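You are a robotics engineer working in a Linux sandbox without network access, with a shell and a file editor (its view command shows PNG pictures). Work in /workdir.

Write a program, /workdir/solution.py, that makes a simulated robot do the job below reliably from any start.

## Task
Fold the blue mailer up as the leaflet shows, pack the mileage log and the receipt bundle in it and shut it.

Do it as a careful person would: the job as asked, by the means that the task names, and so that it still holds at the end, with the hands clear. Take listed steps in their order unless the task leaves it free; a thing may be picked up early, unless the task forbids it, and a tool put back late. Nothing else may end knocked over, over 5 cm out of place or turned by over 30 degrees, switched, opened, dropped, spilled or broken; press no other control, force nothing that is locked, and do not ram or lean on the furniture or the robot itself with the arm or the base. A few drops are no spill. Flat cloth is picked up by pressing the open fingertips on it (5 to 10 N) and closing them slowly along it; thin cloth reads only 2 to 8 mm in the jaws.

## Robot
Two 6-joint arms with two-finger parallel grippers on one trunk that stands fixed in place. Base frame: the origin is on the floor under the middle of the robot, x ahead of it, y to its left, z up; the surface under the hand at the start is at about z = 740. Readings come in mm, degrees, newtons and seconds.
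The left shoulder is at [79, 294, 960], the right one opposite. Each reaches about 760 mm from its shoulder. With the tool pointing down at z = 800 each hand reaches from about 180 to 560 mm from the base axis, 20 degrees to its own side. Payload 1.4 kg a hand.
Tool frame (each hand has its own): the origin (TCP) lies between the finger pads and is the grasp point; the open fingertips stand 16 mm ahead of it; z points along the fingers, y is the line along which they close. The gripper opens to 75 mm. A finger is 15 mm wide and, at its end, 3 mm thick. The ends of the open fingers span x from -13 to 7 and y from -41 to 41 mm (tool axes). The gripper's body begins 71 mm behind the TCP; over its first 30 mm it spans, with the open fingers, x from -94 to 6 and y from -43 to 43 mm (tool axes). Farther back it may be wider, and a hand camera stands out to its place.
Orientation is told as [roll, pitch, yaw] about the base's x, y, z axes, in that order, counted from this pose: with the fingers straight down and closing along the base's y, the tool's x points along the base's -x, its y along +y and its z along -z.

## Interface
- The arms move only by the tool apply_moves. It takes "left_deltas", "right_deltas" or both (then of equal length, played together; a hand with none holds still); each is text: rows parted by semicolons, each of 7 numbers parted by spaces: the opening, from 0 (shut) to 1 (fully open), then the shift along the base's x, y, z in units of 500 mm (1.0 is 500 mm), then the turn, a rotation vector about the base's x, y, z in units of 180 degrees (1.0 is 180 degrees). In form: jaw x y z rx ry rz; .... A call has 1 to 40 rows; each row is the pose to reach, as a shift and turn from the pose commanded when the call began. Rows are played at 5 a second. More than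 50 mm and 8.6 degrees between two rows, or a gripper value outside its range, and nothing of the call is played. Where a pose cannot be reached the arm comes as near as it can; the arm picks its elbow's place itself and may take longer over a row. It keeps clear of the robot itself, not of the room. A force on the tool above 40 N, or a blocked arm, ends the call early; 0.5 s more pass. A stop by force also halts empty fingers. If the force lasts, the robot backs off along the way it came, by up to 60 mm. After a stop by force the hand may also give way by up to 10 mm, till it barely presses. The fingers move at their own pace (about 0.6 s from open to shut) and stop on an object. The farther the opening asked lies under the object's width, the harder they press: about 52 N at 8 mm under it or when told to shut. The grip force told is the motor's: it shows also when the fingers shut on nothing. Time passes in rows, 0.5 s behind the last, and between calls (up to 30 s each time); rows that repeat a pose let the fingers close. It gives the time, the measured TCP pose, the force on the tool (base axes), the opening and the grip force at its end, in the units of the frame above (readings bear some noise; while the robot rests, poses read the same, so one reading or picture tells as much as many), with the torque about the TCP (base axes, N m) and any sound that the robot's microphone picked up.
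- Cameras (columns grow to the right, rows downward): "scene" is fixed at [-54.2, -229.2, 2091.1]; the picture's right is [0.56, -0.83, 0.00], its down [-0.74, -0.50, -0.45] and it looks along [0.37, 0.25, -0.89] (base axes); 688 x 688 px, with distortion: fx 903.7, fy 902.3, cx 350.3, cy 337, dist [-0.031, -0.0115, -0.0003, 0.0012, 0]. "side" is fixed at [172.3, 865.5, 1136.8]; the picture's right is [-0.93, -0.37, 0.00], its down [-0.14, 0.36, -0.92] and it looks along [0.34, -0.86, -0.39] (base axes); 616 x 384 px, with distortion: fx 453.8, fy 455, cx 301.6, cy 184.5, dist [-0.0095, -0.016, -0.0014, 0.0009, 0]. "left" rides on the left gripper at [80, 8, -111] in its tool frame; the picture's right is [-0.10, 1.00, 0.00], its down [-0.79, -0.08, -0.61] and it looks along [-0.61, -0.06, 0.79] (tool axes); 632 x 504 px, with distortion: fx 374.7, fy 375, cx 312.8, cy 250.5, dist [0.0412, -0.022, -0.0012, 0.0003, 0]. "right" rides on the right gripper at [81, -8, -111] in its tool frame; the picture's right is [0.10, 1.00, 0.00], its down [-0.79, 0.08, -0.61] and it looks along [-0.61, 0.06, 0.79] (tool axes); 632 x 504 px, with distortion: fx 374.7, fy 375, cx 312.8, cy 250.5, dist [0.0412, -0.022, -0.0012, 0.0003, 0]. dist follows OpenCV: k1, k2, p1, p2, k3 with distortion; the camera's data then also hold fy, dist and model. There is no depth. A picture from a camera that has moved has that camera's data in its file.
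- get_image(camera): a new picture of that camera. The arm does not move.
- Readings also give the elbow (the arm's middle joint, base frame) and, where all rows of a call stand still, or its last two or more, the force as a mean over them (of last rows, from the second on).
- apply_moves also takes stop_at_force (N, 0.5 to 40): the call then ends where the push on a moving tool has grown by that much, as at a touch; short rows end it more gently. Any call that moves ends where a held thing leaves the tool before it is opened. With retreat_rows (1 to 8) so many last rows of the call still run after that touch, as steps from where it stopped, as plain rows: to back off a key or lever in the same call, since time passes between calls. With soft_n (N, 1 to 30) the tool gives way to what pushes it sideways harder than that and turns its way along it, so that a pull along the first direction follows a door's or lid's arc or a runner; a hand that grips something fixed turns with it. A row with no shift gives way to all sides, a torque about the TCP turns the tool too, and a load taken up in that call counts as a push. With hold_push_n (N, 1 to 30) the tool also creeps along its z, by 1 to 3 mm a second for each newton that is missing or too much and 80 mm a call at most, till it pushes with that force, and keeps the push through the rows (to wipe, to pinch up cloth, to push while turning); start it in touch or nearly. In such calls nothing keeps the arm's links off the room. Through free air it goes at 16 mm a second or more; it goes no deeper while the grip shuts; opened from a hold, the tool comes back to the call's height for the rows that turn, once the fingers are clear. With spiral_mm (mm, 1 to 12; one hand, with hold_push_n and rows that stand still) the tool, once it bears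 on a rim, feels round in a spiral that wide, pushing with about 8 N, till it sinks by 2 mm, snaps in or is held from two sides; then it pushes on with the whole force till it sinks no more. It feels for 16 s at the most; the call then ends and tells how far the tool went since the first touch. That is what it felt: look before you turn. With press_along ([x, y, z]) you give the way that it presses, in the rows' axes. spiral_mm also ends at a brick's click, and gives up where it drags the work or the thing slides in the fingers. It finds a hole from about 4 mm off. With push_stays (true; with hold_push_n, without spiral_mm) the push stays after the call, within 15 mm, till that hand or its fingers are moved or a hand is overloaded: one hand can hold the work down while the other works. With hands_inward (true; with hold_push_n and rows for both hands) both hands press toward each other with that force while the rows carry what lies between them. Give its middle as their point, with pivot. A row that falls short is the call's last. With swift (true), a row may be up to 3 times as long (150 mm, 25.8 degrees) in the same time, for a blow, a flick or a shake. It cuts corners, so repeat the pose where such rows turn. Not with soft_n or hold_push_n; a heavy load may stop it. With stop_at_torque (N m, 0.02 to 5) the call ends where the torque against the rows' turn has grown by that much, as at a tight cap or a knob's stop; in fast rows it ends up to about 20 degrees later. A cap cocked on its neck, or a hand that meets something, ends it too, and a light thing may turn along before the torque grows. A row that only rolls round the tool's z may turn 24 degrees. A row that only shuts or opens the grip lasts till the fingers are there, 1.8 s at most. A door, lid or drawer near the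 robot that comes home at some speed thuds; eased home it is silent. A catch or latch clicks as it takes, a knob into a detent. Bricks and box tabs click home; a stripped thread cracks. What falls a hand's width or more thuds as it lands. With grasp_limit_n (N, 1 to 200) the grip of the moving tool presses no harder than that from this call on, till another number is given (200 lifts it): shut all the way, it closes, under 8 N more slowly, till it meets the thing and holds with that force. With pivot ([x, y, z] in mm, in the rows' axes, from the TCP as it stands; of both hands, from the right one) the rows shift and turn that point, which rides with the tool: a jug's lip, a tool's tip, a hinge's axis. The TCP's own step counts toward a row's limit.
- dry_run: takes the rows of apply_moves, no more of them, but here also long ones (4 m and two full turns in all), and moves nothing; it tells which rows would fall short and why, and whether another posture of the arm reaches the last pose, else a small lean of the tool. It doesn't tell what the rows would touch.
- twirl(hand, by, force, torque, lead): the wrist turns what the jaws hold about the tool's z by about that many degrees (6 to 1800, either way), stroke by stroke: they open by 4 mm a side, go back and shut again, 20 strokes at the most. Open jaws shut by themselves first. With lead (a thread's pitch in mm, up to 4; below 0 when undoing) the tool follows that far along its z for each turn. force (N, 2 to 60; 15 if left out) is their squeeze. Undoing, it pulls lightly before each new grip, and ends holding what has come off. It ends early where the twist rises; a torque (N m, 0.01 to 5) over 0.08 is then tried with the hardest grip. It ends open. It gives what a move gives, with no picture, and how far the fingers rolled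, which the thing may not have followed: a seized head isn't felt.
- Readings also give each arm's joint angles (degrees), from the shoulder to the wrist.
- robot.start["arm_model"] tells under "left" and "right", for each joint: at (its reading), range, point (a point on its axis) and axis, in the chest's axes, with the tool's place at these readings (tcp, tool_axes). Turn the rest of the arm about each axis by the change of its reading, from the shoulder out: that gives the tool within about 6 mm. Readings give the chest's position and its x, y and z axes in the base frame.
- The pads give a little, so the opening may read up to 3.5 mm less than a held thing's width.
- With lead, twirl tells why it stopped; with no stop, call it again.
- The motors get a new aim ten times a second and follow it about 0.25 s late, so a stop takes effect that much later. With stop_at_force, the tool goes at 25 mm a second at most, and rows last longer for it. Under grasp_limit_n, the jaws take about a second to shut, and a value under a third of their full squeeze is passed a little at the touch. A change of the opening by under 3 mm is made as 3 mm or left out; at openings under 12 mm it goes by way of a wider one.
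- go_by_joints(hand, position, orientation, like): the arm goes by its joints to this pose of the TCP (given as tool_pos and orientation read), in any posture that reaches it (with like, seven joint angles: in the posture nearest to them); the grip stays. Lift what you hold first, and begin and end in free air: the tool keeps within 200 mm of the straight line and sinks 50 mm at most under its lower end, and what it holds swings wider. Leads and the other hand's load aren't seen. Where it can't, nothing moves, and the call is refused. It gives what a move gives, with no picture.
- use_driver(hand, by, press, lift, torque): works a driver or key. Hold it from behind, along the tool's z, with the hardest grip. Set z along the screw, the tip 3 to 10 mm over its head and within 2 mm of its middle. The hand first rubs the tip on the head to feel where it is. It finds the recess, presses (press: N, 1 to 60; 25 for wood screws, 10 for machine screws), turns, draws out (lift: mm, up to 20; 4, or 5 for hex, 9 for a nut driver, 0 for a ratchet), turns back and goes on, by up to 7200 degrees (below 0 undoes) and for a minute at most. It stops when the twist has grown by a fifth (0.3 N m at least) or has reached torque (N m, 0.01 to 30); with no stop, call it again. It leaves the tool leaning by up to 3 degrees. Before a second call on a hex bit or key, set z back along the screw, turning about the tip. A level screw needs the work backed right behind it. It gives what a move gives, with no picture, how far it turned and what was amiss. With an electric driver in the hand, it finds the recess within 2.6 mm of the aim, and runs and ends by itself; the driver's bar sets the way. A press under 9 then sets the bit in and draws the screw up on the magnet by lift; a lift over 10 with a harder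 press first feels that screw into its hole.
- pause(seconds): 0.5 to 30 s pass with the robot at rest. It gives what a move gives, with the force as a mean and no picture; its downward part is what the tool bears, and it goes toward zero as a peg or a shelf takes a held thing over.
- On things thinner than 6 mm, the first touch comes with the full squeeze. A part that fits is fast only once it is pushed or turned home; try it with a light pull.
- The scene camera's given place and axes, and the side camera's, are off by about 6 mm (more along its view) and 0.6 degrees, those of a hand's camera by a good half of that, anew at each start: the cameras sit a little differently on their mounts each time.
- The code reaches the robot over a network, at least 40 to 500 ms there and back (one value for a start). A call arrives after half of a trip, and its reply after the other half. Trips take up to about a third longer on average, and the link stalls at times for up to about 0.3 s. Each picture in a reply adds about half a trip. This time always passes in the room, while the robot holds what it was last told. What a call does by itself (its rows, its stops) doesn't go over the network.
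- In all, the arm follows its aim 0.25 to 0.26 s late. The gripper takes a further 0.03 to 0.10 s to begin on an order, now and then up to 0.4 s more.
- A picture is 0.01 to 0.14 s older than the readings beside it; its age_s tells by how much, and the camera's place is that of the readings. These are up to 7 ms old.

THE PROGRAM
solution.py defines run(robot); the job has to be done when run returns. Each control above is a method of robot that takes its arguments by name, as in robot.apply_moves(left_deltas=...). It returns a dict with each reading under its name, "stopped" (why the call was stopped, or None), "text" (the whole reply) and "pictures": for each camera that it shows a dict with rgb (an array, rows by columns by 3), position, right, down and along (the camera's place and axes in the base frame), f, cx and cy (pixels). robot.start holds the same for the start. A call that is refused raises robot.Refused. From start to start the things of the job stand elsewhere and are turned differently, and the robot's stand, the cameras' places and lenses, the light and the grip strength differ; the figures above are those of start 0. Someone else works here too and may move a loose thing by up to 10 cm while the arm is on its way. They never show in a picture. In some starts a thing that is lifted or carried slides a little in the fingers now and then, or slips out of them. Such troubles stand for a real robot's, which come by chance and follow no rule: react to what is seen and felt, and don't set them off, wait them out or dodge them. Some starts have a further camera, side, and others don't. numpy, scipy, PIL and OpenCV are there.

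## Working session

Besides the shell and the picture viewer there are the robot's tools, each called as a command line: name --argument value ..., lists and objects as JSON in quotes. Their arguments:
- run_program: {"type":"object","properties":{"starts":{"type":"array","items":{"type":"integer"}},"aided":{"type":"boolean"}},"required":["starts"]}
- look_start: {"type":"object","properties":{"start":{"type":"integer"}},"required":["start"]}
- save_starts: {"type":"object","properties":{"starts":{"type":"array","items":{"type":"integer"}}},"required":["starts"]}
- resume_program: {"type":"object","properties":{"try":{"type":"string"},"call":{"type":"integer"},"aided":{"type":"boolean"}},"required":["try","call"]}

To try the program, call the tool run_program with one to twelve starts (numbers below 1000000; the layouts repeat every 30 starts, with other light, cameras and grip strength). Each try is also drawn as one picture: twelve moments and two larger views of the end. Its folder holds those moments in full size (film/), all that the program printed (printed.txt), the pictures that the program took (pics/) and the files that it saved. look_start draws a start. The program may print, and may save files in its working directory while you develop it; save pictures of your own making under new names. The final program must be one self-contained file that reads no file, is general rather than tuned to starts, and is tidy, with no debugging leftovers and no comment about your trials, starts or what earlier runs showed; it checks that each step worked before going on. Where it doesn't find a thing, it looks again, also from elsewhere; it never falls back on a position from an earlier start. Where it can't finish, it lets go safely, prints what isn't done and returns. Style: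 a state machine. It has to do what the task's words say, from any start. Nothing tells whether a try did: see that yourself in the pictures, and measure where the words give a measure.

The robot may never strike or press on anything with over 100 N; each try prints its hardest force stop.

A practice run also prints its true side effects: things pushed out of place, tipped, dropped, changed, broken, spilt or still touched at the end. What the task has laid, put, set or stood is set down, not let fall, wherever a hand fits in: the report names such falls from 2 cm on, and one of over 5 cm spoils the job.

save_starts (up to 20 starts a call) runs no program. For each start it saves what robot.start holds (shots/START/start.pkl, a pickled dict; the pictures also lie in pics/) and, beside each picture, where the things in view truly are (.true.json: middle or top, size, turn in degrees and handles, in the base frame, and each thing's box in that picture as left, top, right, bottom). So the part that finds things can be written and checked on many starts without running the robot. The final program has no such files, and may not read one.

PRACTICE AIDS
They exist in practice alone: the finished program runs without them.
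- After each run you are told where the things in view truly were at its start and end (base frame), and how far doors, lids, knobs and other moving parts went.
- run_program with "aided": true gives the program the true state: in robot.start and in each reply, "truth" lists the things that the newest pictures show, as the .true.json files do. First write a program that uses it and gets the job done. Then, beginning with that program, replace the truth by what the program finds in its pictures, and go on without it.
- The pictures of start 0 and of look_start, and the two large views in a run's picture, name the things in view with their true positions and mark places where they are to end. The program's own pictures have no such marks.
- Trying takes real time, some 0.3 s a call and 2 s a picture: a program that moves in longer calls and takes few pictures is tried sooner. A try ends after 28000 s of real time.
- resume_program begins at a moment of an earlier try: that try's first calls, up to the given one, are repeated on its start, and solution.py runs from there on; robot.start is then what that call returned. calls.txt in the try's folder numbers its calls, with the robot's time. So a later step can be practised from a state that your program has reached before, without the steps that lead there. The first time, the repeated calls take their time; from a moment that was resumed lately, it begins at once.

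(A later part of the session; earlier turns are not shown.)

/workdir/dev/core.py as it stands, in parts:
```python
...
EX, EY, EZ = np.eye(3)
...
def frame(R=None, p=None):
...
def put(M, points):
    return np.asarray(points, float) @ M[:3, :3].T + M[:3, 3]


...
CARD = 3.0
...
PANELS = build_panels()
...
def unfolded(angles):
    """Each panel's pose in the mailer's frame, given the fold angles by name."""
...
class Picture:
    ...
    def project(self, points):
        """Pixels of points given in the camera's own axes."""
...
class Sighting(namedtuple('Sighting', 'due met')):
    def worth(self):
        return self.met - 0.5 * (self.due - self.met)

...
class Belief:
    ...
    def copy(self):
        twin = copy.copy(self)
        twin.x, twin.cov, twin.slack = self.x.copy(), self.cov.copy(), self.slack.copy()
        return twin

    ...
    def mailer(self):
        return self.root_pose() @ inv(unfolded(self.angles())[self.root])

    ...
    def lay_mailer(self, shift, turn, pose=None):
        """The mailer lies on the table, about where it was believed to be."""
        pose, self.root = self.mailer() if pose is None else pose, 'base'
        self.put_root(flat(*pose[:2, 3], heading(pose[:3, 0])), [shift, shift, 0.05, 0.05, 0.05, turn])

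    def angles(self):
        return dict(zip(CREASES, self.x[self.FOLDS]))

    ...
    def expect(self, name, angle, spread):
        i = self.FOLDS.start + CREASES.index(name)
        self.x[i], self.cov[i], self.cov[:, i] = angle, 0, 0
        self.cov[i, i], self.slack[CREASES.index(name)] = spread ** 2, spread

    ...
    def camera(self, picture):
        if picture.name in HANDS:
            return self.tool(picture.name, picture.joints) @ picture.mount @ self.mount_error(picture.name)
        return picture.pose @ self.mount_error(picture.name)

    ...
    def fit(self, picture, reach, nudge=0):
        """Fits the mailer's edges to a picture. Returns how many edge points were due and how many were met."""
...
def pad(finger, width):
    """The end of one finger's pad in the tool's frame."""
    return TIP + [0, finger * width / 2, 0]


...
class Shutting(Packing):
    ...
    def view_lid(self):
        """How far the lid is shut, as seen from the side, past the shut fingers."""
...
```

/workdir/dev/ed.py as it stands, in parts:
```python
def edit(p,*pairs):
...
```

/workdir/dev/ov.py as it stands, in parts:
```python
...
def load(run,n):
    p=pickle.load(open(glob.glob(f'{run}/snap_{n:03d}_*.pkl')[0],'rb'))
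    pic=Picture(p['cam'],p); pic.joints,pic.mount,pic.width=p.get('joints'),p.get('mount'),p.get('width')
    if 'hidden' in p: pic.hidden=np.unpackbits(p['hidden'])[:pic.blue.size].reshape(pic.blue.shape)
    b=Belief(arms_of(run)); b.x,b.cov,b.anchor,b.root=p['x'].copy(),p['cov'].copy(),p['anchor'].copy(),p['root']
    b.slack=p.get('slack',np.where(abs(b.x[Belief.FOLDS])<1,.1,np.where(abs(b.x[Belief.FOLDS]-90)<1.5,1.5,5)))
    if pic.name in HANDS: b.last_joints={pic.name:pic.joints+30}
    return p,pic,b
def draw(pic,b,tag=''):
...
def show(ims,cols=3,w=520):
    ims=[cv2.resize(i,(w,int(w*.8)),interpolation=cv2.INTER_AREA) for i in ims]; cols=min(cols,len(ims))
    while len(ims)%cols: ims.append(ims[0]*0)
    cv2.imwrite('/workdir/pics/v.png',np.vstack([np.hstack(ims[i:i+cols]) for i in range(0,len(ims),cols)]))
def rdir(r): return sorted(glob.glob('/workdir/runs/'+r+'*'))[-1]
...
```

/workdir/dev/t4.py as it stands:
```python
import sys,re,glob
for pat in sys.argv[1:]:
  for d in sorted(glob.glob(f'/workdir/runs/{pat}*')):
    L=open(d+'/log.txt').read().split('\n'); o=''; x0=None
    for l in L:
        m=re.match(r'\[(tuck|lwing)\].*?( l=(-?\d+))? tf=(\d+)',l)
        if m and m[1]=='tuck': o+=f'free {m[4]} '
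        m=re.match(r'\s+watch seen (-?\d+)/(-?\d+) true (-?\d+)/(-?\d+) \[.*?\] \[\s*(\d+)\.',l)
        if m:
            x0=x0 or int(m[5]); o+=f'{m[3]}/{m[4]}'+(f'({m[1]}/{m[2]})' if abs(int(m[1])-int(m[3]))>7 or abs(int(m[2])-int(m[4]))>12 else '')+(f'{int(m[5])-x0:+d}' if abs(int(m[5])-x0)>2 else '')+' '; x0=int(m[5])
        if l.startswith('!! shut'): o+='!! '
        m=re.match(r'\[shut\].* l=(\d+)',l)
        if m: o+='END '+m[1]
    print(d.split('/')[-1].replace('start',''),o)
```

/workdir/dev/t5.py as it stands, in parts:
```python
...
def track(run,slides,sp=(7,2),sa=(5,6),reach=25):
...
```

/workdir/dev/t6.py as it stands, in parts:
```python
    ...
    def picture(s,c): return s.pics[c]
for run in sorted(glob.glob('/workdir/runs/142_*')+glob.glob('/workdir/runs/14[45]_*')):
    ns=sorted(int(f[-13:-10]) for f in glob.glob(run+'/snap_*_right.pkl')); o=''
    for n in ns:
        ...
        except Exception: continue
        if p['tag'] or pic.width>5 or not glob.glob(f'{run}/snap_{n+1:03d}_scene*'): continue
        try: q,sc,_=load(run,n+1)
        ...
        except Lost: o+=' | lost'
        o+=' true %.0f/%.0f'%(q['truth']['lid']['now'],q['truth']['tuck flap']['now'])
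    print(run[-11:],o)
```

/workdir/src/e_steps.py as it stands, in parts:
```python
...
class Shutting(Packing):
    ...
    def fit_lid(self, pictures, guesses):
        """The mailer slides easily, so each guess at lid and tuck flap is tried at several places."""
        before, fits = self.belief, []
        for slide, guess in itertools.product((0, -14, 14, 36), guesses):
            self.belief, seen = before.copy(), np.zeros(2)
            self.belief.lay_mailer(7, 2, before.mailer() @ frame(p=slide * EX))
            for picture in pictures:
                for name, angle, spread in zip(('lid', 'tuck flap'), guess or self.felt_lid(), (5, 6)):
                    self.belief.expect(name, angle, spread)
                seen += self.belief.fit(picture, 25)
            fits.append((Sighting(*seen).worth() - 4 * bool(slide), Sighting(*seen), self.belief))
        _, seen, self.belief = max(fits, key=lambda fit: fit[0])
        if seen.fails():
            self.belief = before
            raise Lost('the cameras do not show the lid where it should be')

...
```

resume_program --try "142_start35" --call 264 --aided true

```text
start 35: the program ran to its end; ended at 1021 s after 179 calls; force stops 0; side effects: none; picture: runs/150_start35/film.png
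truly, at the start (base frame, mm): blue mailer middle [296.0, 148.0, 741.0], turned -56.0 degrees; mileage log middle [379.0, -169.0, 752.0], turned -4.0 degrees; blue mailer inside top [300.0, 150.0, 743.0], turned -56.0 degrees; receipt bundle middle [365.0, -268.0, 752.0], turned -13.0 degrees; records tray middle [372.0, -219.0, 745.0], turned -8.0 degrees; blue mailer right inner wall middle [394.0, 7.0, 741.0], turned to -0.0 degrees (shut 90.0, open 0.0); blue mailer back wall middle [358.0, 190.0, 741.0], turned to -0.0 degrees (shut 90.0, open 0.0); blue mailer right wall top middle [377.0, 31.0, 741.0], turned to -0.0 degrees (shut 90.0, open 0.0); blue mailer front wall middle [236.0, 107.0, 741.0], turned to 0.0 degrees (shut 90.0, open 0.0); blue mailer right front ear middle [293.0, 25.0, 741.0], turned to -0.0 degrees (shut 90.0, open 0.0); blue mailer left outer wall middle [234.0, 240.0, 741.0], turned to -0.0 degrees (shut 90.0, open 0.0); blue mailer left back ear middle [300.0, 272.0, 741.0], turned to 0.0 degrees (shut 90.0, open 0.0); blue mailer right outer wall middle [359.0, 57.0, 741.0], turned to -0.0 degrees (shut 90.0, open 0.0); blue mailer left front ear middle [180.0, 190.0, 741.0], turned to -0.0 degrees (shut 90.0, open 0.0); blue mailer right back ear middle [413.0, 107.0, 741.0], turned to 0.0 degrees (shut 90.0, open 0.0); blue mailer left wall top middle [216.0, 265.0, 741.0], turned to -0.0 degrees (shut 90.0, open 0.0)
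truly, at the end (base frame, mm): blue mailer left wall top middle [386.0, 204.0, 796.0], turned to 92.0 degrees (shut 90.0, open 0.0); blue mailer left outer wall middle [386.0, 208.0, 769.0], turned to 89.5 degrees (shut 90.0, open 0.0); blue mailer left inner wall middle [387.0, 201.0, 770.0], turned to 87.2 degrees (shut 90.0, open 0.0); records tray middle [372.0, -219.0, 745.0], turned -8.0 degrees; blue mailer lid middle [398.0, 125.0, 794.0], turned to 91.5 degrees (shut 90.0, open 0.0); blue mailer front wall middle [352.0, 118.0, 769.0], turned to 89.1 degrees (shut 90.0, open 0.0); blue mailer tuck flap middle [355.0, 119.0, 768.0], turned to 88.0 degrees (shut 90.0, open 0.0); blue mailer back wall middle [443.0, 132.0, 769.0], turned to 91.4 degrees (shut 90.0, open 0.0); blue mailer right lid wing middle [410.0, 56.0, 775.0], turned to 95.2 degrees (shut 90.0, open 0.0); blue mailer right wall top middle [410.0, 46.0, 796.0], turned to 94.3 degrees (shut 90.0, open 0.0); blue mailer right inner wall middle [409.0, 50.0, 769.0], turned to 84.9 degrees (shut 90.0, open 0.0); blue mailer right outer wall middle [410.0, 43.0, 769.0], turned to 89.5 degrees (shut 90.0, open 0.0)
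truly, parts that move: blue mailer right inner wall turns from 90 (shut) to 0 (open) degrees: -0 at the start, -0 to 84.9 on the way, 84.9 at the end; blue mailer back wall turns from 90 (shut) to 0 (open) degrees: -0 at the start, -0 to 91.4 on the way, 91.4 at the end; blue mailer right wall top turns from 90 (shut) to 0 (open) degrees: -0 at the start, -0 to 94.4 on the way, 94.3 at the end; blue mailer front wall turns from 90 (shut) to 0 (open) degrees: 0 at the start, 0 to 91.4 on the way, 89.1 at the end; blue mailer right front ear turns from 90 (shut) to 0 (open) degrees: -0 at the start, -0 to 89.4 on the way, 89.4 at the end; blue mailer left outer wall turns from 90 (shut) to 0 (open) degrees: -0 at the start, -0 to 89.5 on the way, 89.5 at the end; blue mailer left back ear turns from 90 (shut) to 0 (open) degrees: 0 at the start, 0 to 89.4 on the way, 89.4 at the end; blue mailer right outer wall turns from 90 (shut) to 0 (open) degrees: -0 at the start, -0 to 89.5 on the way, 89.5 at the end
```

```bash
cd /workdir; python3 dev/t4.py 149 150; grep -h '^Trouble' runs/149*/log.txt runs/150*/log.txt
```

```text
149_52 free 63 12/103 13/107 17/110 11/127-6 19/129-3 26/131-6 35/132-8 47/130-8 60/127-7 71/123-3 END 92
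150_35 free 58 13/100 22/100 20/116-3 30/122 40/122 50/122 58/122 67/122 !! !! !! !! !! 
Trouble in trying to shut the lid: the check fails
Trouble in trying to shut the lid: the check fails
Trouble in trying to shut the lid: the check fails
Trouble in trying to shut the lid: the check fails
Trouble in trying to shut the lid: the check fails
```

```bash
cd /workdir; cut -c1-260 runs/150_start35/log.txt | grep -v '^CP' | tail -42 | cut -c1-200; ls runs/150_start35 | grep snap | tr '\n' ' '
```

```text
loaded 142_start35 pre_tuck 1.3
  look 68 right 54/55 at [342.4 133.5 740.9] -3 tilt 0 fw=90 bw=90 lfe=90 lbe=90 low=89 lwt=91 liw=87 rfe=90 rbe=90 rlw=98 row=91 rwt=93 riw=87 | TRUE box [337, 131, 741] -4 tilt 0 fw=89 bw=90 lfe=89 
  look 69 right 78/80 at [342.7 132.9 741.2] -4 tilt 0 fw=90 bw=90 tf=59 lfe=90 lbe=90 low=89 lwt=91 liw=87 rfe=90 rbe=90 rlw=94 row=90 rwt=93 riw=87 | TRUE box [336, 130, 742] -4 tilt 0 fw=90 bw=90 t
[tuck] t=631 box [336, 130, 741] -4 tilt 0 fw=90 bw=90 tf=58 lfe=89 llw=2 low=90 lwt=92 liw=87 rbe=89 rlw=95 rwt=94
  look 71 scene 91/131 at [340.2 132.1 741.5] -3 tilt 0 fw=90 bw=90 tf=57 lfe=90 lbe=90 low=90 lwt=91 liw=87 rfe=90 rbe=90 rlw=93 row=91 rwt=93 riw=87 | TRUE box [337, 130, 741] -4 tilt 0 fw=90 bw=90 
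  look 72 scene 48/81 at [337.  133.3 741.5] -3 tilt 0 fw=90 bw=89 tf=57 lfe=90 lbe=90 low=90 lwt=91 liw=87 rfe=90 rbe=90 rlw=90 row=91 rwt=93 riw=87 | TRUE box [337, 130, 741] -4 tilt 0 fw=90 bw=90 t
  look 73 right 63/68 at [338.6 134.  741.5] -3 tilt 0 fw=90 bw=90 tf=57 lfe=90 lbe=90 low=90 lwt=91 liw=87 rfe=90 rbe=90 rlw=92 row=89 rwt=93 riw=87 | TRUE box [337, 130, 741] -4 tilt 0 fw=90 bw=90 t
  look 74 left 58/59 at [338.6 133.  740.3] -3 tilt 0 fw=90 bw=90 tf=57 lfe=90 lbe=90 low=89 lwt=91 liw=87 rfe=90 rbe=90 rlw=92 row=89 rwt=93 riw=87 | TRUE box [335, 131, 741] -4 tilt 0 fw=90 bw=90 lf
  look 75 left 91/94 at [338.2 133.3 740.1] -3 tilt 1 fw=91 bw=90 tf=58 lfe=90 lbe=90 llw=94 low=89 lwt=91 liw=87 rfe=90 rbe=90 rlw=92 row=89 rwt=93 riw=87 | TRUE box [334, 131, 741] -4 tilt 0 fw=90 b
[lwing] t=687 box [334, 131, 741] -4 tilt 0 fw=90 bw=90 lbe=89 llw=96 low=90 lwt=92 liw=87 rfe=89 rlw=95 row=90 rwt=94 riw=85
  look 77 scene 137/168 at [393.5 135.5 741.5] 9 tilt 0 fw=86 bw=91 tf=56 lfe=90 lbe=90 llw=99 low=90 lwt=91 liw=87 rfe=90 rbe=90 rlw=92 row=90 rwt=93 riw=87 | TRUE box [389, 132, 741] 8 tilt 0 fw=90 
  look 78 right 34/42 at [392.8 144.3 741.5] 8 tilt 0 fw=86 bw=91 tf=56 lfe=90 lbe=90 llw=99 low=91 lwt=90 liw=87 rfe=90 rbe=90 rlw=91 row=90 rwt=93 riw=87 | TRUE box [389, 132, 741] 8 tilt 0 fw=90 bw
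  look 79 left 75/80 at [394.6 140.8 741.5] 8 tilt 0 fw=90 bw=90 tf=58 lfe=90 lbe=90 llw=96 low=91 lwt=90 liw=87 rfe=90 rbe=90 rlw=92 row=90 rwt=93 riw=87 | TRUE box [389, 132, 741] 8 tilt 0 bw=90 tf=
  watch seen 11/106 true 13/100 [389.8 135.3] [389. 132.] w 44.7 F [5.3, -0.4, 3.4]
  watch seen 19/100 true 22/100 [391.1 135.6] [389. 132.] w 44.7 F [0.8, 0.4, 2.9]
  watch seen 21/117 true 20/116 [389.5 134.6] [386. 131.] w 33.1 F [-1.1, 0.0, 4.3]
  watch seen 32/119 true 30/122 [390.5 135. ] [386. 131.] w 32.8 F [-0.1, 0.4, 3.2]
  watch seen 40/120 true 40/122 [390.7 135.4] [386. 131.] w 32.8 F [-1.2, 0.5, 4.0]
  watch seen 51/126 true 50/122 [389.9 135.2] [386. 131.] w 32.8 F [-1.3, -0.7, 4.1]
  watch seen 58/122 true 58/122 [389.8 135.2] [386. 131.] w 32.8 F [-0.1, 0.4, 2.7]
  watch seen 67/121 true 67/122 [390.6 135.1] [388. 131.] w 32.8 F [-0.7, 0.7, 2.6]
!! shut work work>work call 357 snap 98
[TROUBLE] t=788 box [386, 132, 741] 9 tilt 0 fw=89 bw=91 l=92 tf=88 low=90 lwt=92 liw=87 rlw=95 row=90 rwt=94 riw=85
Trouble in trying to shut the lid: the check fails
!! shut work work>work call 377 snap 106
[TROUBLE] t=846 box [391, 129, 741] 9 tilt 0 fw=89 bw=91 l=92 tf=88 low=90 lwt=92 liw=87 rlw=95 row=90 rwt=94 riw=85
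Trouble in trying to shut the lid: the check fails
!! shut work work>work call 397 snap 114
[TROUBLE] t=904 box [392, 128, 741] 9 tilt 0 fw=89 bw=91 l=92 tf=88 low=90 lwt=92 liw=87 rlw=95 row=90 rwt=94 riw=85
Trouble in trying to shut the lid: the check fails
!! shut work work>work call 417 snap 122
[TROUBLE] t=961 box [396, 126, 741] 8 tilt 0 fw=89 bw=91 l=92 tf=88 low=90 lwt=92 liw=87 rlw=95 row=90 rwt=94 riw=85
Trouble in trying to shut the lid: the check fails
!! shut work work>work call 437 snap 130
[TROUBLE] t=1018 box [398, 125, 741] 9 tilt 0 fw=89 bw=91 l=92 tf=88 low=90 lwt=92 liw=87 rlw=95 row=90 rwt=94 riw=85
Trouble in trying to shut the lid: the check fails
Not done: shut the lid
snap_068_right.pkl snap_069_right.pkl snap_070_scene.pkl snap_071_scene.pkl snap_072_scene.pkl snap_073_right.pkl snap_074_left.pkl snap_075_left.pkl snap_076_scene.pkl snap_077_scene.pkl snap_078_right.pkl snap_079_left.pkl snap_080_scene.pkl snap_081_right.pkl snap_082_scene.pkl snap_083_right.pkl snap_084_scene.pkl snap_085_right.pkl snap_086_scene.pkl snap_087_right.pkl snap_088_scene.pkl snap_089_right.pkl snap_090_scene.pkl snap_091_right.pkl snap_092_scene.pkl snap_093_right.pkl snap_094_scene.pkl snap_095_right.pkl snap_096_scene.pkl snap_097_right.pkl snap_098_scene.pkl snap_099_left.pkl snap_100_right.pkl snap_101_side.pkl snap_102_scene.pkl snap_103_right.pkl snap_104_scene.pkl snap_105_right.pkl snap_106_scene.pkl snap_107_left.pkl snap_108_right.pkl snap_109_side.pkl snap_110_scene.pkl snap_111_right.pkl snap_112_scene.pkl snap_113_right.pkl snap_114_scene.pkl snap_115_left.pkl snap_116_right.pkl snap_117_side.pkl snap_118_scene.pkl snap_119_right.pkl snap_120_scene.pkl snap_121_right.pkl snap_122_scene.pkl snap_123_left.pkl snap_124_right.pkl snap_125_side.pkl snap_126_scene.pkl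 snap_127_right.pkl snap_128_scene.pkl snap_129_right.pkl snap_130_scene.pkl snap_131_left.pkl snap_132_right.pkl snap_133_side.pkl 
```

```bash
cd /workdir; grep -n "def find_lid" -A32 src/c_vision.py
```

```text
133:def find_lid(picture, seen_from, angles):
134-    """The lid angle that best explains the blue that stands out beyond the outline of the shut mailer."""
135-    def covered(lid):
136-        mask = np.zeros_like(picture.hidden)
137-        for name, pose in unfolded({**angles, 'lid': lid}).items():
138-            corners = put(seen_from @ pose, np.insert(PANELS[name].outline, 2, CARD / 2, 1))
139-            cv2.fillPoly(mask, [picture.project(corners).round().astype(np.int32)], 1)
140-        return mask
141-
142-    beyond = (cv2.dilate(covered(90), np.ones((9, 9), np.uint8)) | picture.hidden) == 0
143-    votes = np.where(picture.blue > 0.14, 1, -1) * beyond
144-    return max(range(90, -1, -3), key=lambda lid: np.sum(votes * covered(lid)) - 25 * (lid < 90))
145-
146-
147-# ---------------------------------------------------------------- what the robot believes
148-
149-Edges = namedtuple('Edges', 'panel world pixels normals gradient')
150-
151-
152-class Sighting(namedtuple('Sighting', 'due met')):
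153-    def worth(self):
154-        return self.met - 0.5 * (self.due - self.met)
155-
156-    def share(self):
157-        return self.met / max(self.due, 1)
158-
159-    def fails(self):
160-        return self.met < 0.45 * self.due - 8
161-
162-
163-class Belief:
164-    """A Kalman filter over the arms' and cameras' errors, the mailer's place and its fold angles."""
165-
```

```bash
cd /workdir/dev; cat > t7.py <<'E'
from ov import *
class G(Shutting):
    def __init__(s,b,pics): s.belief=b; s.pics=pics
    def go_any(s,*a): pass
    def picture(s,c): return s.pics[c]
run=rdir(sys.argv[1]); ims=[]
for n in map(int,sys.argv[2:]):
    q,sc,b=load(run,n); p,pic,b=load(run,n+1)
    b0=b.copy()
    for guess in [(90, 88), (72, 100), (52, 55), (35, 70), (15, 70)]:
      o=''
      for slide in (0,-14,14,36):
        bb=b0.copy(); bb.lay_mailer(7,2,b0.mailer()@frame(p=slide*EX)); seen=[]
        for picture in (sc,pic):
            for name,angle,spread in zip(('lid','tuck flap'),guess,(5,6)): bb.expect(name,angle,spread)
            seen.append(bb.fit(picture,25))
        o+=' | %s %.0f/%.0f w%.0f'%([tuple(x)[::-1] for x in seen],bb.angle('lid'),bb.angle('tuck flap'),Sighting(*np.sum(seen,0)).worth())
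      print(guess,o)
    g=G(b,{'right':pic,'scene':sc}); print(g.view_lid())
    ims+=[draw(sc,g.belief),draw(pic,g.belief)]
show(ims,2)
E
python3 t7.py 150 96 104
```

```text
(90, 88)  | [(np.int64(80), 97), (np.int64(51), 79)] 90/88 w108 | [(np.int64(80), 98), (np.int64(51), 79)] 90/88 w108 | [(np.int64(78), 98), (np.int64(52), 79)] 90/88 w106 | [(np.int64(40), 97), (np.int64(12), 52)] 90/88 w4
(72, 100)  | [(np.int64(80), 97), (np.int64(62), 80)] 81/100 w124 | [(np.int64(80), 97), (np.int64(61), 80)] 81/100 w123 | [(np.int64(80), 97), (np.int64(62), 80)] 81/100 w124 | [(np.int64(40), 97), (np.int64(13), 51)] 85/100 w6
(52, 55)  | [(np.int64(92), 126), (np.int64(53), 116)] 49/55 w96 | [(np.int64(109), 141), (np.int64(57), 120)] 49/55 w118 | [(np.int64(93), 126), (np.int64(55), 118)] 49/55 w100 | [(np.int64(56), 120), (np.int64(4), 97)] 55/54 w-18
(35, 70)  | [(np.int64(82), 119), (np.int64(48), 113)] 35/70 w79 | [(np.int64(82), 119), (np.int64(48), 113)] 35/70 w79 | [(np.int64(44), 118), (np.int64(6), 78)] 40/74 w-23 | [(np.int64(44), 118), (np.int64(6), 79)] 41/74 w-24
(15, 70)  | [(np.int64(117), 157), (np.int64(38), 141)] 18/70 w84 | [(np.int64(115), 157), (np.int64(38), 141)] 18/70 w80 | [(np.int64(68), 157), (np.int64(15), 79)] 9/66 w6 | [(np.int64(68), 157), (np.int64(15), 79)] 9/66 w6
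81.0
(90, 88)  | [(np.int64(78), 97), (np.int64(50), 73)] 90/88 w107 | [(np.int64(77), 97), (np.int64(50), 73)] 90/88 w106 | [(np.int64(78), 97), (np.int64(50), 72)] 90/88 w108 | [(np.int64(41), 96), (np.int64(11), 50)] 90/88 w5
(72, 100)  | [(np.int64(78), 97), (np.int64(58), 73)] 79/100 w119 | [(np.int64(76), 96), (np.int64(58), 73)] 79/100 w116 | [(np.int64(77), 96), (np.int64(58), 73)] 79/100 w118 | [(np.int64(39), 95), (np.int64(3), 52)] 78/100 w-10
(52, 55)  | [(np.int64(108), 141), (np.int64(53), 114)] 49/54 w114 | [(np.int64(107), 141), (np.int64(53), 114)] 49/54 w112 | [(np.int64(92), 127), (np.int64(52), 113)] 49/54 w96 | [(np.int64(54), 121), (np.int64(3), 92)] 52/52 w-21
(35, 70)  | [(np.int64(78), 119), (np.int64(39), 102)] 35/70 w65 | [(np.int64(77), 119), (np.int64(39), 102)] 35/70 w64 | [(np.int64(46), 118), (np.int64(8), 77)] 36/82 w-16 | [(np.int64(45), 118), (np.int64(8), 77)] 36/82 w-18
(15, 70)  | [(np.int64(109), 156), (np.int64(45), 134)] 19/65 w86 | [(np.int64(109), 156), (np.int64(41), 129)] 19/70 w82 | [(np.int64(69), 157), (np.int64(15), 76)] 13/62 w10 | [(np.int64(69), 157), (np.int64(15), 76)] 13/62 w10
81.0
```

View /workdir/pics/v.png

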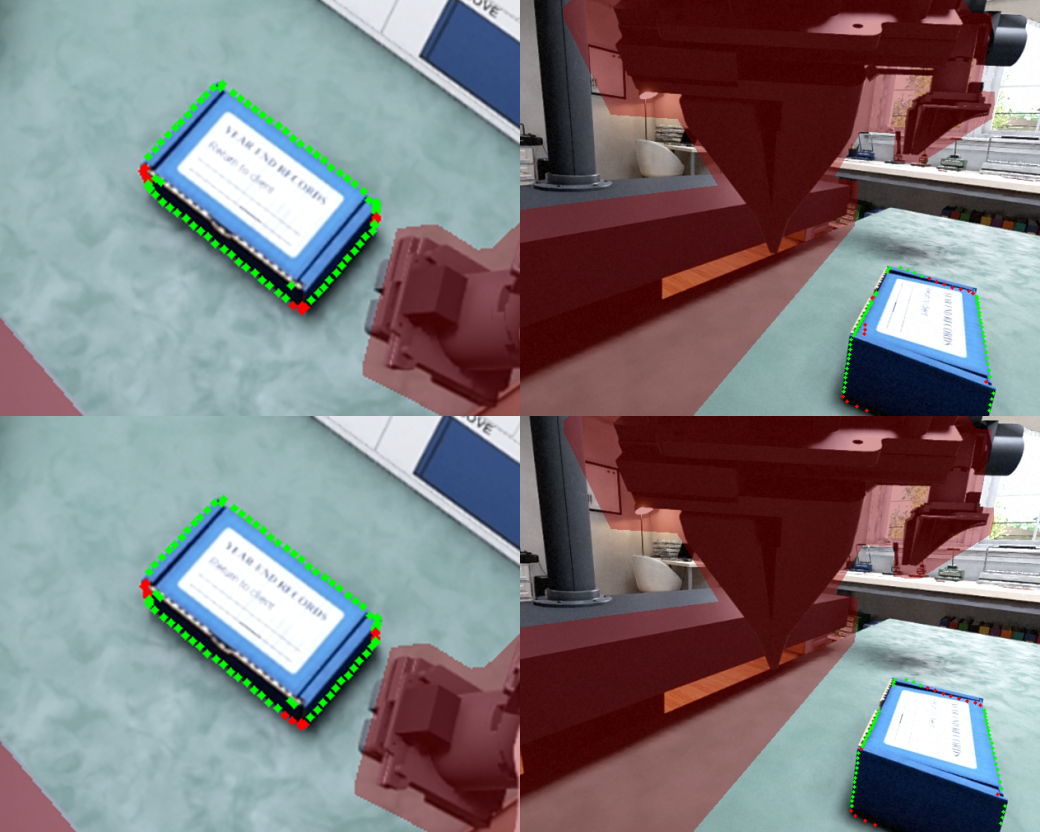

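```bash
cd /workdir/dev; awk '/def view_lid/,/def enter_tuck/' src_142/e_steps.py; awk '/def go_any/,/def park/' ../src/d_rig.py | head -30; grep -n "^def lean" -A12 ../src/d_rig.py; ls ../runs/142_start33/ | grep snap | tail -4;  ls ../runs/149_start52/ | grep snap | tail -4
```

```text
    def view_lid(self):
        """How far the lid is shut, as seen from the side, past the shut fingers."""
        self.go_any('right', [self.at([x, -190, 154], lean(40, toward, toward), 0)
                              for x, toward in ((-68, -66), (-110, -90), (-150, -112))])
        picture = self.picture('right')
        self.belief.lay_mailer(4, 2)
        self.belief.fit(picture, 25)
        lid = find_lid(picture, inv(self.belief.camera(picture)) @ self.belief.mailer(), self.belief.angles())
        self.belief.expect('lid', lid, 3)
        return lid

    def enter_tuck(self):
    def go_any(self, hand, ways):
        """Goes to the first of the ways that can be reached."""
        for way in ways:
            if self.reaches(hand, way) and self.route(hand, way):
                return self.go(hand, way)
        raise Trouble(f'the {hand} hand finds no clear way to {ways[0].pose[:3, 3].round()}')

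    def parked(self, hand):
30:def lean(tilt, toward, camera):
31-    """A hand with the fingers down and its camera toward one heading, then tilted toward another."""
32-    upright = aim([0, 0, 0], -EZ, x=[cos(camera), sin(camera), 0])[:3, :3]
33-    return rot(tilt * np.array([-sin(toward), cos(toward), 0])) @ upright
34-
35-
36-def pad(finger, width):
37-    """The end of one finger's pad in the tool's frame."""
38-    return TIP + [0, finger * width / 2, 0]
39-
40-
41-def shifted(way, by):
42-    return way._replace(pose=frame(p=by) @ way.pose, loads=())
snap_104_scene.pkl
snap_105_right.pkl
snap_106_right.pkl
snap_107_scene.pkl
snap_099_right.pkl
snap_100_scene.pkl
snap_101_right.pkl
snap_102_scene.pkl
```

```bash
cd /workdir/dev; sed -n 1,75p ../src/c_vision.py; cat t5.py
```

```text
# ---------------------------------------------------------------- pictures

class Picture:
    def __init__(self, name, data):
        self.name, self.rgb = name, np.asarray(data['rgb'])
        self.pose = frame(squared_up(np.array([data['right'], data['down'], data['along']], float).T), data['position'])
        self.focal = np.array([data['f'], data.get('fy', data['f'])], float)
        self.centre = np.array([data['cx'], data['cy']], float)
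        self.dist = np.array(data.get('dist', [0] * 5), float)
        r, g, b = np.moveaxis(self.rgb.astype(np.float32), 2, 0)
        # Where blue card is overexposed, its blue is restored from its red.
        b = b + np.clip((b - 242) / 8, 0, 1) * np.clip((g - r - 42) / 18, 0, 1) * np.maximum(0, 2.05 * r - b)
        light = 2 * b + g + r
        blue = (2 * b - g - r - 0.04 * light) / (cv2.GaussianBlur(light, (0, 0), 3) + 40)
        self.blue = cv2.GaussianBlur(np.maximum(blue, -0.05), (0, 0), 0.7)
        self.hidden = np.zeros(self.blue.shape, np.uint8)
        self.joints = self.mount = self.width = None

    def project(self, points):
        """Pixels of points given in the camera's own axes."""
        z = np.maximum(points[..., 2], 1e-3)
        x, y = points[..., 0] / z, points[..., 1] / z
        k1, k2, p1, p2, k3 = self.dist
        r2 = np.minimum(x * x + y * y, 2.0)
        g = 1 + r2 * (k1 + r2 * (k2 + r2 * k3))
        return self.centre + self.focal * np.stack([x * g + 2 * p1 * x * y + p2 * (r2 + 2 * x * x),
                                                    y * g + 2 * p2 * x * y + p1 * (r2 + 2 * y * y)], -1)

    def shows(self, pixels, margin=4):
        h, w = self.blue.shape
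        inside = np.all((pixels > margin) & (pixels < [w - 1 - margin, h - 1 - margin]), -1)
        index = np.clip(pixels, 0, [w - 1, h - 1]).astype(int)
        return inside & (self.hidden[index[..., 1], index[..., 0]] == 0)

    def hide(self, hulls, grow=15):
        """Marks what lies behind convex bodies, given in the camera's axes."""
        mask = np.zeros_like(self.hidden)
        for hull in hulls:
            hull = hull[hull[:, 2] > 5]
            if len(hull):
                cv2.fillConvexPoly(mask, cv2.convexHull(np.clip(self.project(hull), -3e3, 3e3).astype(np.int32)), 1)
        self.hidden |= cv2.dilate(mask, np.ones((grow, grow), np.uint8))


def sample(image, pixels):
    pixels = pixels.astype(np.float32)
    return cv2.remap(image, pixels[..., 0], pixels[..., 1], cv2.INTER_LINEAR, borderMode=cv2.BORDER_REPLICATE)


def edge_response(image, pixels, normals, radius):
    """How much the image falls off across each edge at offsets from -radius to radius, and its value beyond."""
    offsets = np.arange(-radius - 2, radius + 3.0)
    line = pixels[:, None] + normals[:, None] * offsets[:, None]
    along = (normals[:, ::-1] * [-2, 2])[:, None]
    profile = (sample(image, line - along) + sample(image, line) + sample(image, line + along)) / 3
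    beyond = (profile[:, 3:-1] + profile[:, 4:]) / 2
    return (profile[:, :-4] + profile[:, 1:-3]) / 2 - beyond, np.minimum(profile[:, 3:-1], profile[:, 4:])


def find_edges(image, pixels, normals, radii):
    """Offset of the best step from blue to not blue along each normal, and whether there is one."""
    radius = int(radii.max()) + 1
    step, beyond = edge_response(image, pixels, normals, radius)
    far = np.arange(-radius, radius + 1) / radii[:, None]
    score = np.where((np.abs(far) <= 1) & (beyond < 0.16), np.minimum(step, 0.3) * (1 - 0.5 * far ** 2), 0)
    score[:, 1:-1] *= (step[:, 1:-1] >= step[:, :-2]) & (step[:, 1:-1] >= step[:, 2:])
    best, rows = score[:, 1:-1].argmax(1) + 1, np.arange(len(pixels))
    a, b, c = step[rows, best - 1], step[rows, best], step[rows, best + 1]
    return best - radius + np.clip(0.5 * (a - c) / np.minimum(a - 2 * b + c, -1e-6), -1, 1), score[rows, best] > 0.05


def hand_hulls(width):
    """The fingers, their carriage, the motor and the camera as convex bodies in the tool's frame."""
    finger = [(6, 0, 16), (6, 2, 16), (-5, 0, 16), (-5, 2, 16), (6, 0, -58), (6, 24, -58), (-70, 0, -45), (-70, 18, -45),
# offline: tracker with rival slides on recorded closings
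from ov import *
from q1 import offline
import re
def seq(run):
    L=open(run+'/log.txt').read(); L=L[L.index('CP pre_shut'):]
    n=int(re.findall(r'look (\d+) left',L)[0])+1
    while glob.glob(f'{run}/snap_{n+1:03d}_*'):
        a,b=load(run,n),load(run,n+1); n+=2
        if a[0]['tag'] or a[1].name!='scene' or b[1].name!='right': break
        yield a,b
def felt(b,read):
    q=b.arms['left'].solve(frame(from_rpy(read['left_orientation']),read['left_tool_pos']),np.array(read['left_joint angles'])[JOINTS])[0]
    T=inv(b.mailer())@b.tool('left',q); w=read['left_width']
    rear,front=(put(T,pad(f,w)) for f in (1,-1))
    out = rear - [WALL_X, 0, CARD / 2 + WALL_H]
    lid = heading([out[2], -out[0]]) + math.degrees(CARD / 2 / norm(out[::2]))
    out = put(inv(unfolded({'back wall': 90, 'lid': lid})['lid']), front) - [TUCK_X, 0, CARD / 2]
    return lid, heading(out[::2]) + math.degrees(CARD / 2 / norm(out[::2]))
def track(run,slides,sp=(7,2),sa=(5,6),reach=25):
    b=None; out=[]
    for (p,sc,b0),(p2,ri,_) in seq(run):
        T=p2['truth']; tx=np.array(T['blue mailer']['centre'][:2])
        if b is None: b=b0; b.last_joints={'right':ri.joints}; off=None
        best=None
        for s in slides:
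            r=b.copy(); r.lay_mailer(*sp,b.mailer()@frame(p=s*EX)); due=met=0
            for pic in (sc,ri):
                for nm,a,sd in zip(('lid','tuck flap'),felt(r,p['read']),sa): r.expect(nm,a,sd)
                seen=r.fit(pic,reach); due+=seen.due; met+=seen.met
            seen=Sighting(due,met); sc_=seen.worth()-(4 if s else 0)
            if best is None or sc_>best[0]: best=(sc_,r,seen)
        b=best[1]; e=b.mailer()[:2,3]-tx; off=e if off is None else off
        out.append((b.angle('lid')-T['lid']['now'],b.angle('tuck flap')-T['tuck flap']['now'],(e-off)[0],best[2].share()))
    return np.array(out)
if __name__=='__main__':
    for r in sys.argv[1:]:
        run=rdir(r)
        for sl in ((0,),(0,-14,14,36)):
            o=track(run,sl); print(r[-8:],len(sl),' '.join('%+.0f/%+.0f/%+.0f'%tuple(x[:3])+('!' if x[3]<.42 else '') for x in o))
```

```bash
cd /workdir/dev; cat > t7.py <<'E'
from ov import *
def silhouette(picture, seen_from, angles):
    mask = np.zeros_like(picture.hidden)
    for name, pose in unfolded(angles).items():
        corners = put(seen_from @ pose, np.insert(PANELS[name].outline, 2, CARD / 2, 1))
        cv2.fillPoly(mask, [picture.project(corners).round().astype(np.int32)], 1)
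    return mask
def overlap(b,pic):
    sf=inv(b.camera(pic))@b.mailer()
    return np.sum(np.where(pic.blue>.14,1,-1)*(pic.hidden==0)*silhouette(pic,sf,b.angles()))*(sf[2,3]/pic.focal[0])**2
def cases():
    for run in sorted(glob.glob('/workdir/runs/142_*')+glob.glob('/workdir/runs/14[45]_*')):
        for n in sorted(int(f[-13:-10]) for f in glob.glob(run+'/snap_*_right.pkl')):
            if n<85: continue
            try: p,pic,b=load(run,n)
            except Exception: continue
            if p['tag'] or pic.width>5 or not glob.glob(f'{run}/snap_{n+1:03d}_scene*'): continue
            try: q,sc,_=load(run,n+1)
            except Exception: continue
            if q['tag']: yield run,sc,pic,b,q['truth']; break
    for r,n in (('149',100),('150',96),('150',104)):
        run=rdir(r); q,sc,b=load(run,n); p,pic,b=load(run,n+1); yield run,sc,pic,b,p['truth']
if __name__=='__main__':
  for run,sc,pic,b0,T in cases():
    b0.last_joints={'right':pic.joints+5}; o=''
    for guess in [(90, 88), (72, 100), (52, 55), (35, 70), (15, 70)]:
      res=[]
      for slide in (0,-14,14,36):
        bb=b0.copy(); bb.lay_mailer(7,2,b0.mailer()@frame(p=slide*EX)); seen=[]
        for picture in (sc,pic):
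            for name,angle,spread in zip(('lid','tuck flap'),guess,(5,6)): bb.expect(name,angle,spread)
            seen.append(bb.fit(picture,25))
        res.append((overlap(bb,sc)/100,overlap(bb,pic)/100,Sighting(*np.sum(seen,0)).worth(),bb.angle('lid')))
      o+=' | %.0f+%.0f w%.0f l%.0f'%max(res,key=lambda r:r[0]+r[1])
    print(run[-11:].replace('start',''),'true %.0f/%.0f'%(T['lid']['now'],T['tuck flap']['now']),o)
E
python3 t7.py
```

```text
142_33 true 92/88  | 14+77 w138 l91 | 14+78 w136 l86 | -44+41 w40 l45 | -23+39 w52 l30 | -14+31 w101 l16
142_35 true 53/46  | 78+101 w84 l90 | 78+99 w86 l71 | 82+114 w177 l54 | 82+114 w146 l54 | 74+64 w33 l22
142_39 true 92/88  | -17+78 w94 l90 | -17+78 w97 l85 | -60+45 w40 l53 | -34+41 w68 l35 | -17+39 w40 l21
142_45 true 92/88  | -22+77 w84 l90 | -22+78 w94 l86 | -51+45 w24 l53 | -22+40 w46 l34 | -19+39 w52 l22
142_47 true 92/88  | -13+76 w116 l91 | -13+76 w112 l84 | -57+42 w52 l52 | -37+40 w89 l35 | -19+37 w87 l18
142_48 true 92/88  | -10+80 w104 l91 | -10+81 w112 l86 | -38+49 w45 l55 | -25+44 w36 l36 | -26+43 w25 l21
142_49 true 92/88  | -12+76 w81 l91 | -13+77 w89 l86 | -62+43 w20 l53 | -31+35 w63 l35 | -19+35 w70 l25
142_50 true 92/88  | -18+75 w121 l92 | -18+76 w121 l86 | -28+50 w84 l53 | -23+48 w82 l38 | -33+32 w-5 l12
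142_51 true 92/88  | -54+79 w102 l90 | -56+80 w116 l86 | -56+47 w76 l52 | -56+40 w69 l38 | -59+41 w47 l19
142_52 true 50/43  | 51+93 w60 l90 | 52+95 w52 l72 | 89+106 w179 l51 | 75+101 w118 l43 | 33+56 w104 l15
142_53 true 92/88  | -8+77 w128 l91 | -8+77 w139 l85 | -38+44 w76 l53 | -12+41 w98 l35 | -13+39 w40 l19
142_54 true 92/88  | -21+81 w104 l91 | -22+81 w110 l86 | -60+48 w92 l53 | -30+45 w85 l34 | -21+42 w70 l22
144_52 true 16/75  | 1+29 w-56 l90 | -0+29 w-60 l72 | 17+30 w-64 l55 | 81+126 w10 l35 | -24+-4 w-69 l11
145_35 true 36/74  | 90+73 w83 l90 | 89+71 w76 l72 | 90+94 w135 l36 | 90+95 w140 l36 | 81+68 w80 l14
149_52 true 92/88  | 3+83 w94 l90 | 3+84 w106 l85 | 3+62 w74 l52 | 3+53 w66 l34 | 3+45 w34 l19
150_35 true 92/88  | -20+70 w105 l90 | -20+71 w105 l84 | -24+39 w93 l52 | -24+36 w69 l36 | -30+32 w82 l18
150_35 true 92/88  | -17+69 w114 l90 | -18+72 w117 l80 | -19+43 w114 l49 | -22+39 w64 l35 | -26+35 w84 l19
```

```bash
cd /workdir/dev; grep -n "    def \|^class \|^def " ../src/c_vision.py | tr '\n' ';' ; python3 - <<'E'
from ed import edit
edit('c_vision.py',(('def find_lid(picture, seen_from, angles):','# ---------------------------------------------------------------- what the robot believes'),
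'''def silhouette(picture, seen_from, angles):
    mask = np.zeros_like(picture.hidden)
    for name, pose in unfolded(angles).items():
        corners = put(seen_from @ pose, np.insert(PANELS[name].outline, 2, CARD / 2, 1))
        cv2.fillPoly(mask, [picture.project(corners).round().astype(np.int32)], 1)
    return mask


def blue_surplus(picture, mask):
    """How many more of the mask's pixels in view are blue than not."""
    return np.sum(np.where(picture.blue > 0.14, 1, -1)[mask > picture.hidden])


def find_lid(picture, seen_from, angles):
    """The lid angle that best explains the blue that stands out beyond the outline of the shut mailer."""
    masks = {lid: silhouette(picture, seen_from, {**angles, 'lid': lid}) for lid in range(90, -1, -3)}
    shut = cv2.dilate(masks[90], np.ones((9, 9), np.uint8))
    return max(masks, key=lambda lid: blue_surplus(picture, masks[lid] > shut) - 25 * (lid < 90))


'''))
E
sed -n '/def find_lid/,/class Sighting/p' ../src/c_vision.py; sed -n '/    def after/,$p' ../src/c_vision.py; cat ed.py
```

```text
4:class Picture:;5:    def __init__(self, name, data):;20:    def project(self, points):;30:    def shows(self, pixels, margin=4):;36:    def hide(self, hulls, grow=15):;46:def sample(image, pixels):;51:def edge_response(image, pixels, normals, radius):;61:def find_edges(image, pixels, normals, radii):;73:def hand_hulls(width):;78:    def block(xs, ys, zs):;87:def find_fingertips(picture, camera):;106:def find_outline(picture, camera, angles, middle, reach):;133:def find_lid(picture, seen_from, angles):;135:    def covered(lid):;152:class Sighting(namedtuple('Sighting', 'due met')):;153:    def worth(self):;156:    def share(self):;159:    def fails(self):;163:class Belief:;171:    def __init__(self, arms):;179:    def copy(self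):;184:    def root_pose(self):;188:    def mailer(self):;191:    def put_root(self, pose, spread=None):;197:    def hang_from(self, name):;202:    def lay_mailer(self, shift, turn, pose=None):;207:    def angles(self):;210:    def angle(self, name):;213:    def expect(self, name, angle, spread):;218:    def loosen(self, part, spread):;221:    def tool(self, hand, joints):;224:    def joints_for(self, hand, pose, near):;229:    def mount_error(self, name):;233:    def camera(self, picture):;238:    def update(self, J, residual, noise):;243:    def see_fingertips(self, picture):;246:            def shown(error):;254:    def edges(self, picture, camera, mailer, angles):;280:    def edge_jacobian(self, picture, camera, edges, poses):;284:        def turning(points, axes):;298:    def fit(self, picture, reach, nudge=0):;326:    def first_fit(self, picture):;337:    def rivals(self, guesses):;349:    def after(self, picture, reach, guesses=()):;def find_lid(picture, seen_from, angles):
    """The lid angle that best explains the blue that stands out beyond the outline of the shut mailer."""
    masks = {lid: silhouette(picture, seen_from, {**angles, 'lid': lid}) for lid in range(90, -1, -3)}
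    shut = cv2.dilate(masks[90], np.ones((9, 9), np.uint8))
    return max(masks, key=lambda lid: blue_surplus(picture, masks[lid] > shut) - 25 * (lid < 90))


# ---------------------------------------------------------------- what the robot believes

Edges = namedtuple('Edges', 'panel world pixels normals gradient')


class Sighting(namedtuple('Sighting', 'due met')):
    def after(self, picture, reach, guesses=()):
        """The belief that explains a picture best, and how well it does."""
        self.loosen(self.FOLDS, self.slack / 4)
        best, best_seen = None, None
        for rival in self.rivals(guesses):
            seen = rival.fit(picture, reach if best is None else 1.4 * reach)
            if best is None or seen.worth() > best_seen.worth() + 3 + 0.04 * seen.due:
                best, best_seen = rival, seen
            if not guesses and seen.met >= 0.85 * seen.due:
                break
        return best, best_seen
def edit(p,*pairs):
    p='/workdir/src/'+p; s=open(p).read()
    for a,b in pairs:
        if isinstance(a,tuple):
            assert s.count(a[0])==1,(p,a,s.count(a[0])); i=s.index(a[0]); j=s.index(a[1],i) if a[1] else len(s); s=s[:i]+b+s[j:]
        else:
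            assert s.count(a)==1,(p,a,s.count(a)); s=s.replace(a,b)
    open(p,'w').write(s)
```

```bash
cd /workdir/dev; python3 - <<'E'
from ed import edit
edit('c_vision.py',("    def first_fit(self, picture):",'''    def overlap(self, picture):
        """The square centimetres of the mailer's outline that are blue in a picture, less those that are not."""
        seen_from = inv(self.camera(picture)) @ self.mailer()
        return blue_surplus(picture, silhouette(picture, seen_from, self.angles())) * (seen_from[2, 3] / picture.focal[0] / 10) ** 2

    def first_fit(self, picture):'''))
edit('e_steps.py',("            fits.append((Sighting(*seen).worth() - 4 * bool(slide), Sighting(*seen), self.belief))",
"            worth = Sighting(*seen).worth() + 2 * sum(map(self.belief.overlap, pictures)) - 4 * bool(slide)\n            fits.append((worth, Sighting(*seen), self.belief))"),
("[(90, 88), (72, 100), (52, 55), (35, 70), (15, 70)]","[(90, 88), (52, 55), (35, 70), (15, 70)]"))
s=open('t5.py').read()
s=s.replace("def track(run,slides,","def track(run,slides,k,").replace("sc_=seen.worth()-(4 if s else 0)","sc_=seen.worth()-(4 if s else 0)+k*(r.overlap(sc)+r.overlap(ri))")
s=s.replace("for sl in ((0,),(0,-14,14,36)):\n            o=track(run,sl); print(r[-8:],len(sl),","for k in (0,2):\n            o=track(run,(0,-14,14,36),k); print(r[-8:],k,")
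open('t5.py','w').write(s)
s=open('t7.py').read()
s=s[:s.index("if __name__")]+'''class G(Shutting):
    def __init__(s,b,pics): s.belief=b; s.pics=pics
    def go_any(s,*a): pass
    def picture(s,c): return s.pics[c]
if __name__=='__main__':
  for run,sc,pic,b0,T in cases():
    b0.last_joints={'right':pic.joints+5}; g=G(b0,{'right':pic,'scene':sc})
    try: l='%.0f'%g.view_lid()
    except Lost: l='lost'
    print(run[-11:].replace('start',''),'true %.0f'%T['lid']['now'],l,end=' | ')
'''
open('t7.py','w').write(s)
E
python3 mk.py; (python3 t7.py > /tmp/t7.txt &) ; python3 t5.py 142_start33 142_start35 142_start52 142_start50 142_start49 149 150; cat /tmp/t7.txt
```

```text
_start33 0 -2/+3/+0 -4/+0/-1 -3/+4/-1 -4/+5/+0 -13/+0/+0 -9/+1/+0 +0/+5/-0 +1/+3/-1 -1/+3/-1 -1/+2/-1
_start33 2 -2/+3/+0 -4/+0/-1 -3/+4/-1 -4/+5/+0 -13/+0/+0 -9/+1/+0 +0/+5/-0 +1/+3/-1 -1/+3/-1 -1/+2/-1
_start35 0 -3/+8/+0 -2/+5/+1 +1/+1/+3 +1/+2/+3 +1/+3/+3 +1/+2/+3 +0/+3/+3 +1/+1/+2
_start35 2 -3/+8/+0 -2/+5/+1 +1/+1/+3 +1/+2/+3 +0/+3/+3 +1/+2/+3 +0/+3/+3 +1/+1/+3
_start52 0 -1/+14/+0 +2/-1/+1 -8/+61/-6! +3/-2/+1 +3/-3/+2 +3/-3/+1 +3/-3/+1 +3/-4/+1 +3/-4/+1
_start52 2 -1/+13/+0 +2/-1/+1 -5/+61/-6! +3/-2/+1 +3/-3/+1 +3/-3/+1 +3/-3/+1 +3/-4/+0 +3/-4/+1
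_start50 0 +2/-1/+0 +1/-1/+0 +0/-1/-2 +0/-3/-1 +2/-3/-2 +2/+1/-3 -0/-3/-3 -3/-2/-2 +1/-2/-3
_start50 2 +2/-1/+0 +1/-1/+0 +0/-1/-2 +0/-3/-1 +2/-3/-2 +2/+1/-3 -0/-3/-3 -3/-2/-2 +1/-2/-3
_start49 0 -3/+3/+0 +1/-0/-0 +1/+2/+0 +1/+1/+0 -0/+5/-1 -2/+2/-1 -2/+4/-2 -4/+4/-1
_start49 2 -3/+3/+0 +1/-0/-0 +1/+2/+0 +1/+1/+0 -0/+6/-0 -1/+4/-1 -2/+4/-1 -4/+4/-1
149 0 -1/+1/+0 -1/-1/-1 -1/-1/-1 -1/-1/-1 -1/-2/-3 -1/-1/-3 -1/-4/-3 +0/-4/-3 -0/-3/-2 +0/-6/-2 -70/-102/-2
149 2 -1/+1/+0 -1/-1/-1 -1/-1/-1 -1/-1/-1 -1/-2/-3 -1/-1/-3 -1/-4/-3 +0/-4/-3 -0/-3/-2 +0/-6/-2 -70/-102/-2
142_33 true 92 90 | 142_35 true 53 54 | 142_39 true 92 90 | 142_45 true 92 90 | 142_47 true 92 90 | 142_48 true 92 90 | 142_49 true 92 90 | 142_50 true 92 90 | 142_51 true 92 90 | 142_52 true 50 51 | 142_53 true 92 90 | 142_54 true 92 90 | 144_52 true 16 lost | 145_35 true 36 36 | 149_52 true 92 90 | 150_35 true 92 90 | 150_35 true 92 81 | Traceback (most recent call last):
  File "/workdir/dev/t5.py", line 40, in <module>
    o=track(run,(0,-14,14,36),k); print(r[-8:],k,' '.join('%+.0f/%+.0f/%+.0f'%tuple(x[:3])+('!' if x[3]<.42 else '') for x in o))
  File "/workdir/dev/t5.py", line 22, in track
    for (p,sc,b0),(p2,ri,_) in seq(run):
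                               ~~~^^^^^
  File "/workdir/dev/t5.py", line 9, in seq
    a,b=load(run,n),load(run,n+1); n+=2
                    ~~~~^^^^^^^^^
  File "/workdir/dev/ov.py", line 12, in load
    if pic.name in HANDS: b.last_joints={pic.name:pic.joints+30}
                                                  ~~~~~~~~~~^~~
TypeError: unsupported operand type(s) for +: 'NoneType' and 'int'
```

```bash
cd /workdir/dev; grep -H '^\[shut\]' ../runs/1[0-4]*/log.txt | grep -v 'l=9[0-9]' | cut -c9-110 | head -20; cat > t8.py <<'E'
from t7 import *
import core
def fl(picture, seen_from, angles):
    votes=np.pad(np.where(picture.blue>.14,1,-1)*(picture.hidden==0),10).astype(np.float32)
    sc={lid:cv2.matchTemplate(votes,silhouette(picture,seen_from,{**angles,'lid':lid}).astype(np.float32),cv2.TM_CCORR) for lid in range(90,65,-4)}
    print(' '.join('%d:%.0f'%(l,s.max()-sc[90].max()) for l,s in sc.items()),np.array(np.unravel_index(sc[90].argmax(),(21,21)))-10,end=' ')
    return max(sc,key=lambda l:sc[l].max())
core.find_lid=fl
for run,sc,pic,b0,T in cases():
    if T['lid']['now']<60: continue
    b0.last_joints={'right':pic.joints+5}; g=G(b0,{'right':pic,'scene':sc})
    l='%.0f'%g.view_lid()
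    print(run[-11:].replace('start',''),'true %.0f'%T['lid']['now'],l)
E
python3 t8.py
```

```text
142_start35/log.txt:[shut] t=897 box [462, 75, 741] 22 tilt 0 fw=91 bw=91 l=53 tf=47 llw=90 low=90 lwt
144_start52/log.txt:[shut] t=1011 box [436, 146, 741] -18 tilt 0 fw=91 bw=90 l=42 tf=85 lfe=89 llw=93 
90:0 86:20 82:-165 78:-468 74:-837 70:-1353 66:-1798 [-1 -1] 142_33 true 92 86
90:0 86:17 82:76 78:-78 74:-507 70:-978 66:-1335 [-2 -1] 142_39 true 92 82
90:0 86:31 82:10 78:-78 74:-166 70:-649 66:-1169 [ 0 -1] 142_45 true 92 86
90:0 86:20 82:113 78:-15 74:-294 70:-780 66:-1208 [-3 -1] 142_47 true 92 82
90:0 86:33 82:88 78:-109 74:-414 70:-907 66:-1400 [-1 -2] 142_48 true 92 82
90:0 86:0 82:-162 78:-504 74:-1050 70:-1506 66:-1978 [ 0 -1] 142_49 true 92 90
90:0 86:98 82:207 78:192 74:52 70:-358 66:-852 [-2 -2] 142_50 true 92 82
90:0 86:1 82:-200 78:-495 74:-896 70:-1354 66:-1795 [ 1 -1] 142_51 true 92 86
90:0 86:8 82:146 78:32 74:-218 70:-770 66:-1261 [-2 -2] 142_53 true 92 82
90:0 86:22 82:91 78:-98 74:-366 70:-871 66:-1321 [-2 -1] 142_54 true 92 82
90:0 86:22 82:85 78:-9 74:-318 70:-786 66:-1244 [-1 -1] 149_52 true 92 82
90:0 86:18 82:168 78:59 74:-136 70:-477 66:-935 [-1 -2] 150_35 true 92 82
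90:0 86:6 82:142 78:128 74:-3 70:-451 66:-939 [ 5 -1] 150_35 true 92 82
```

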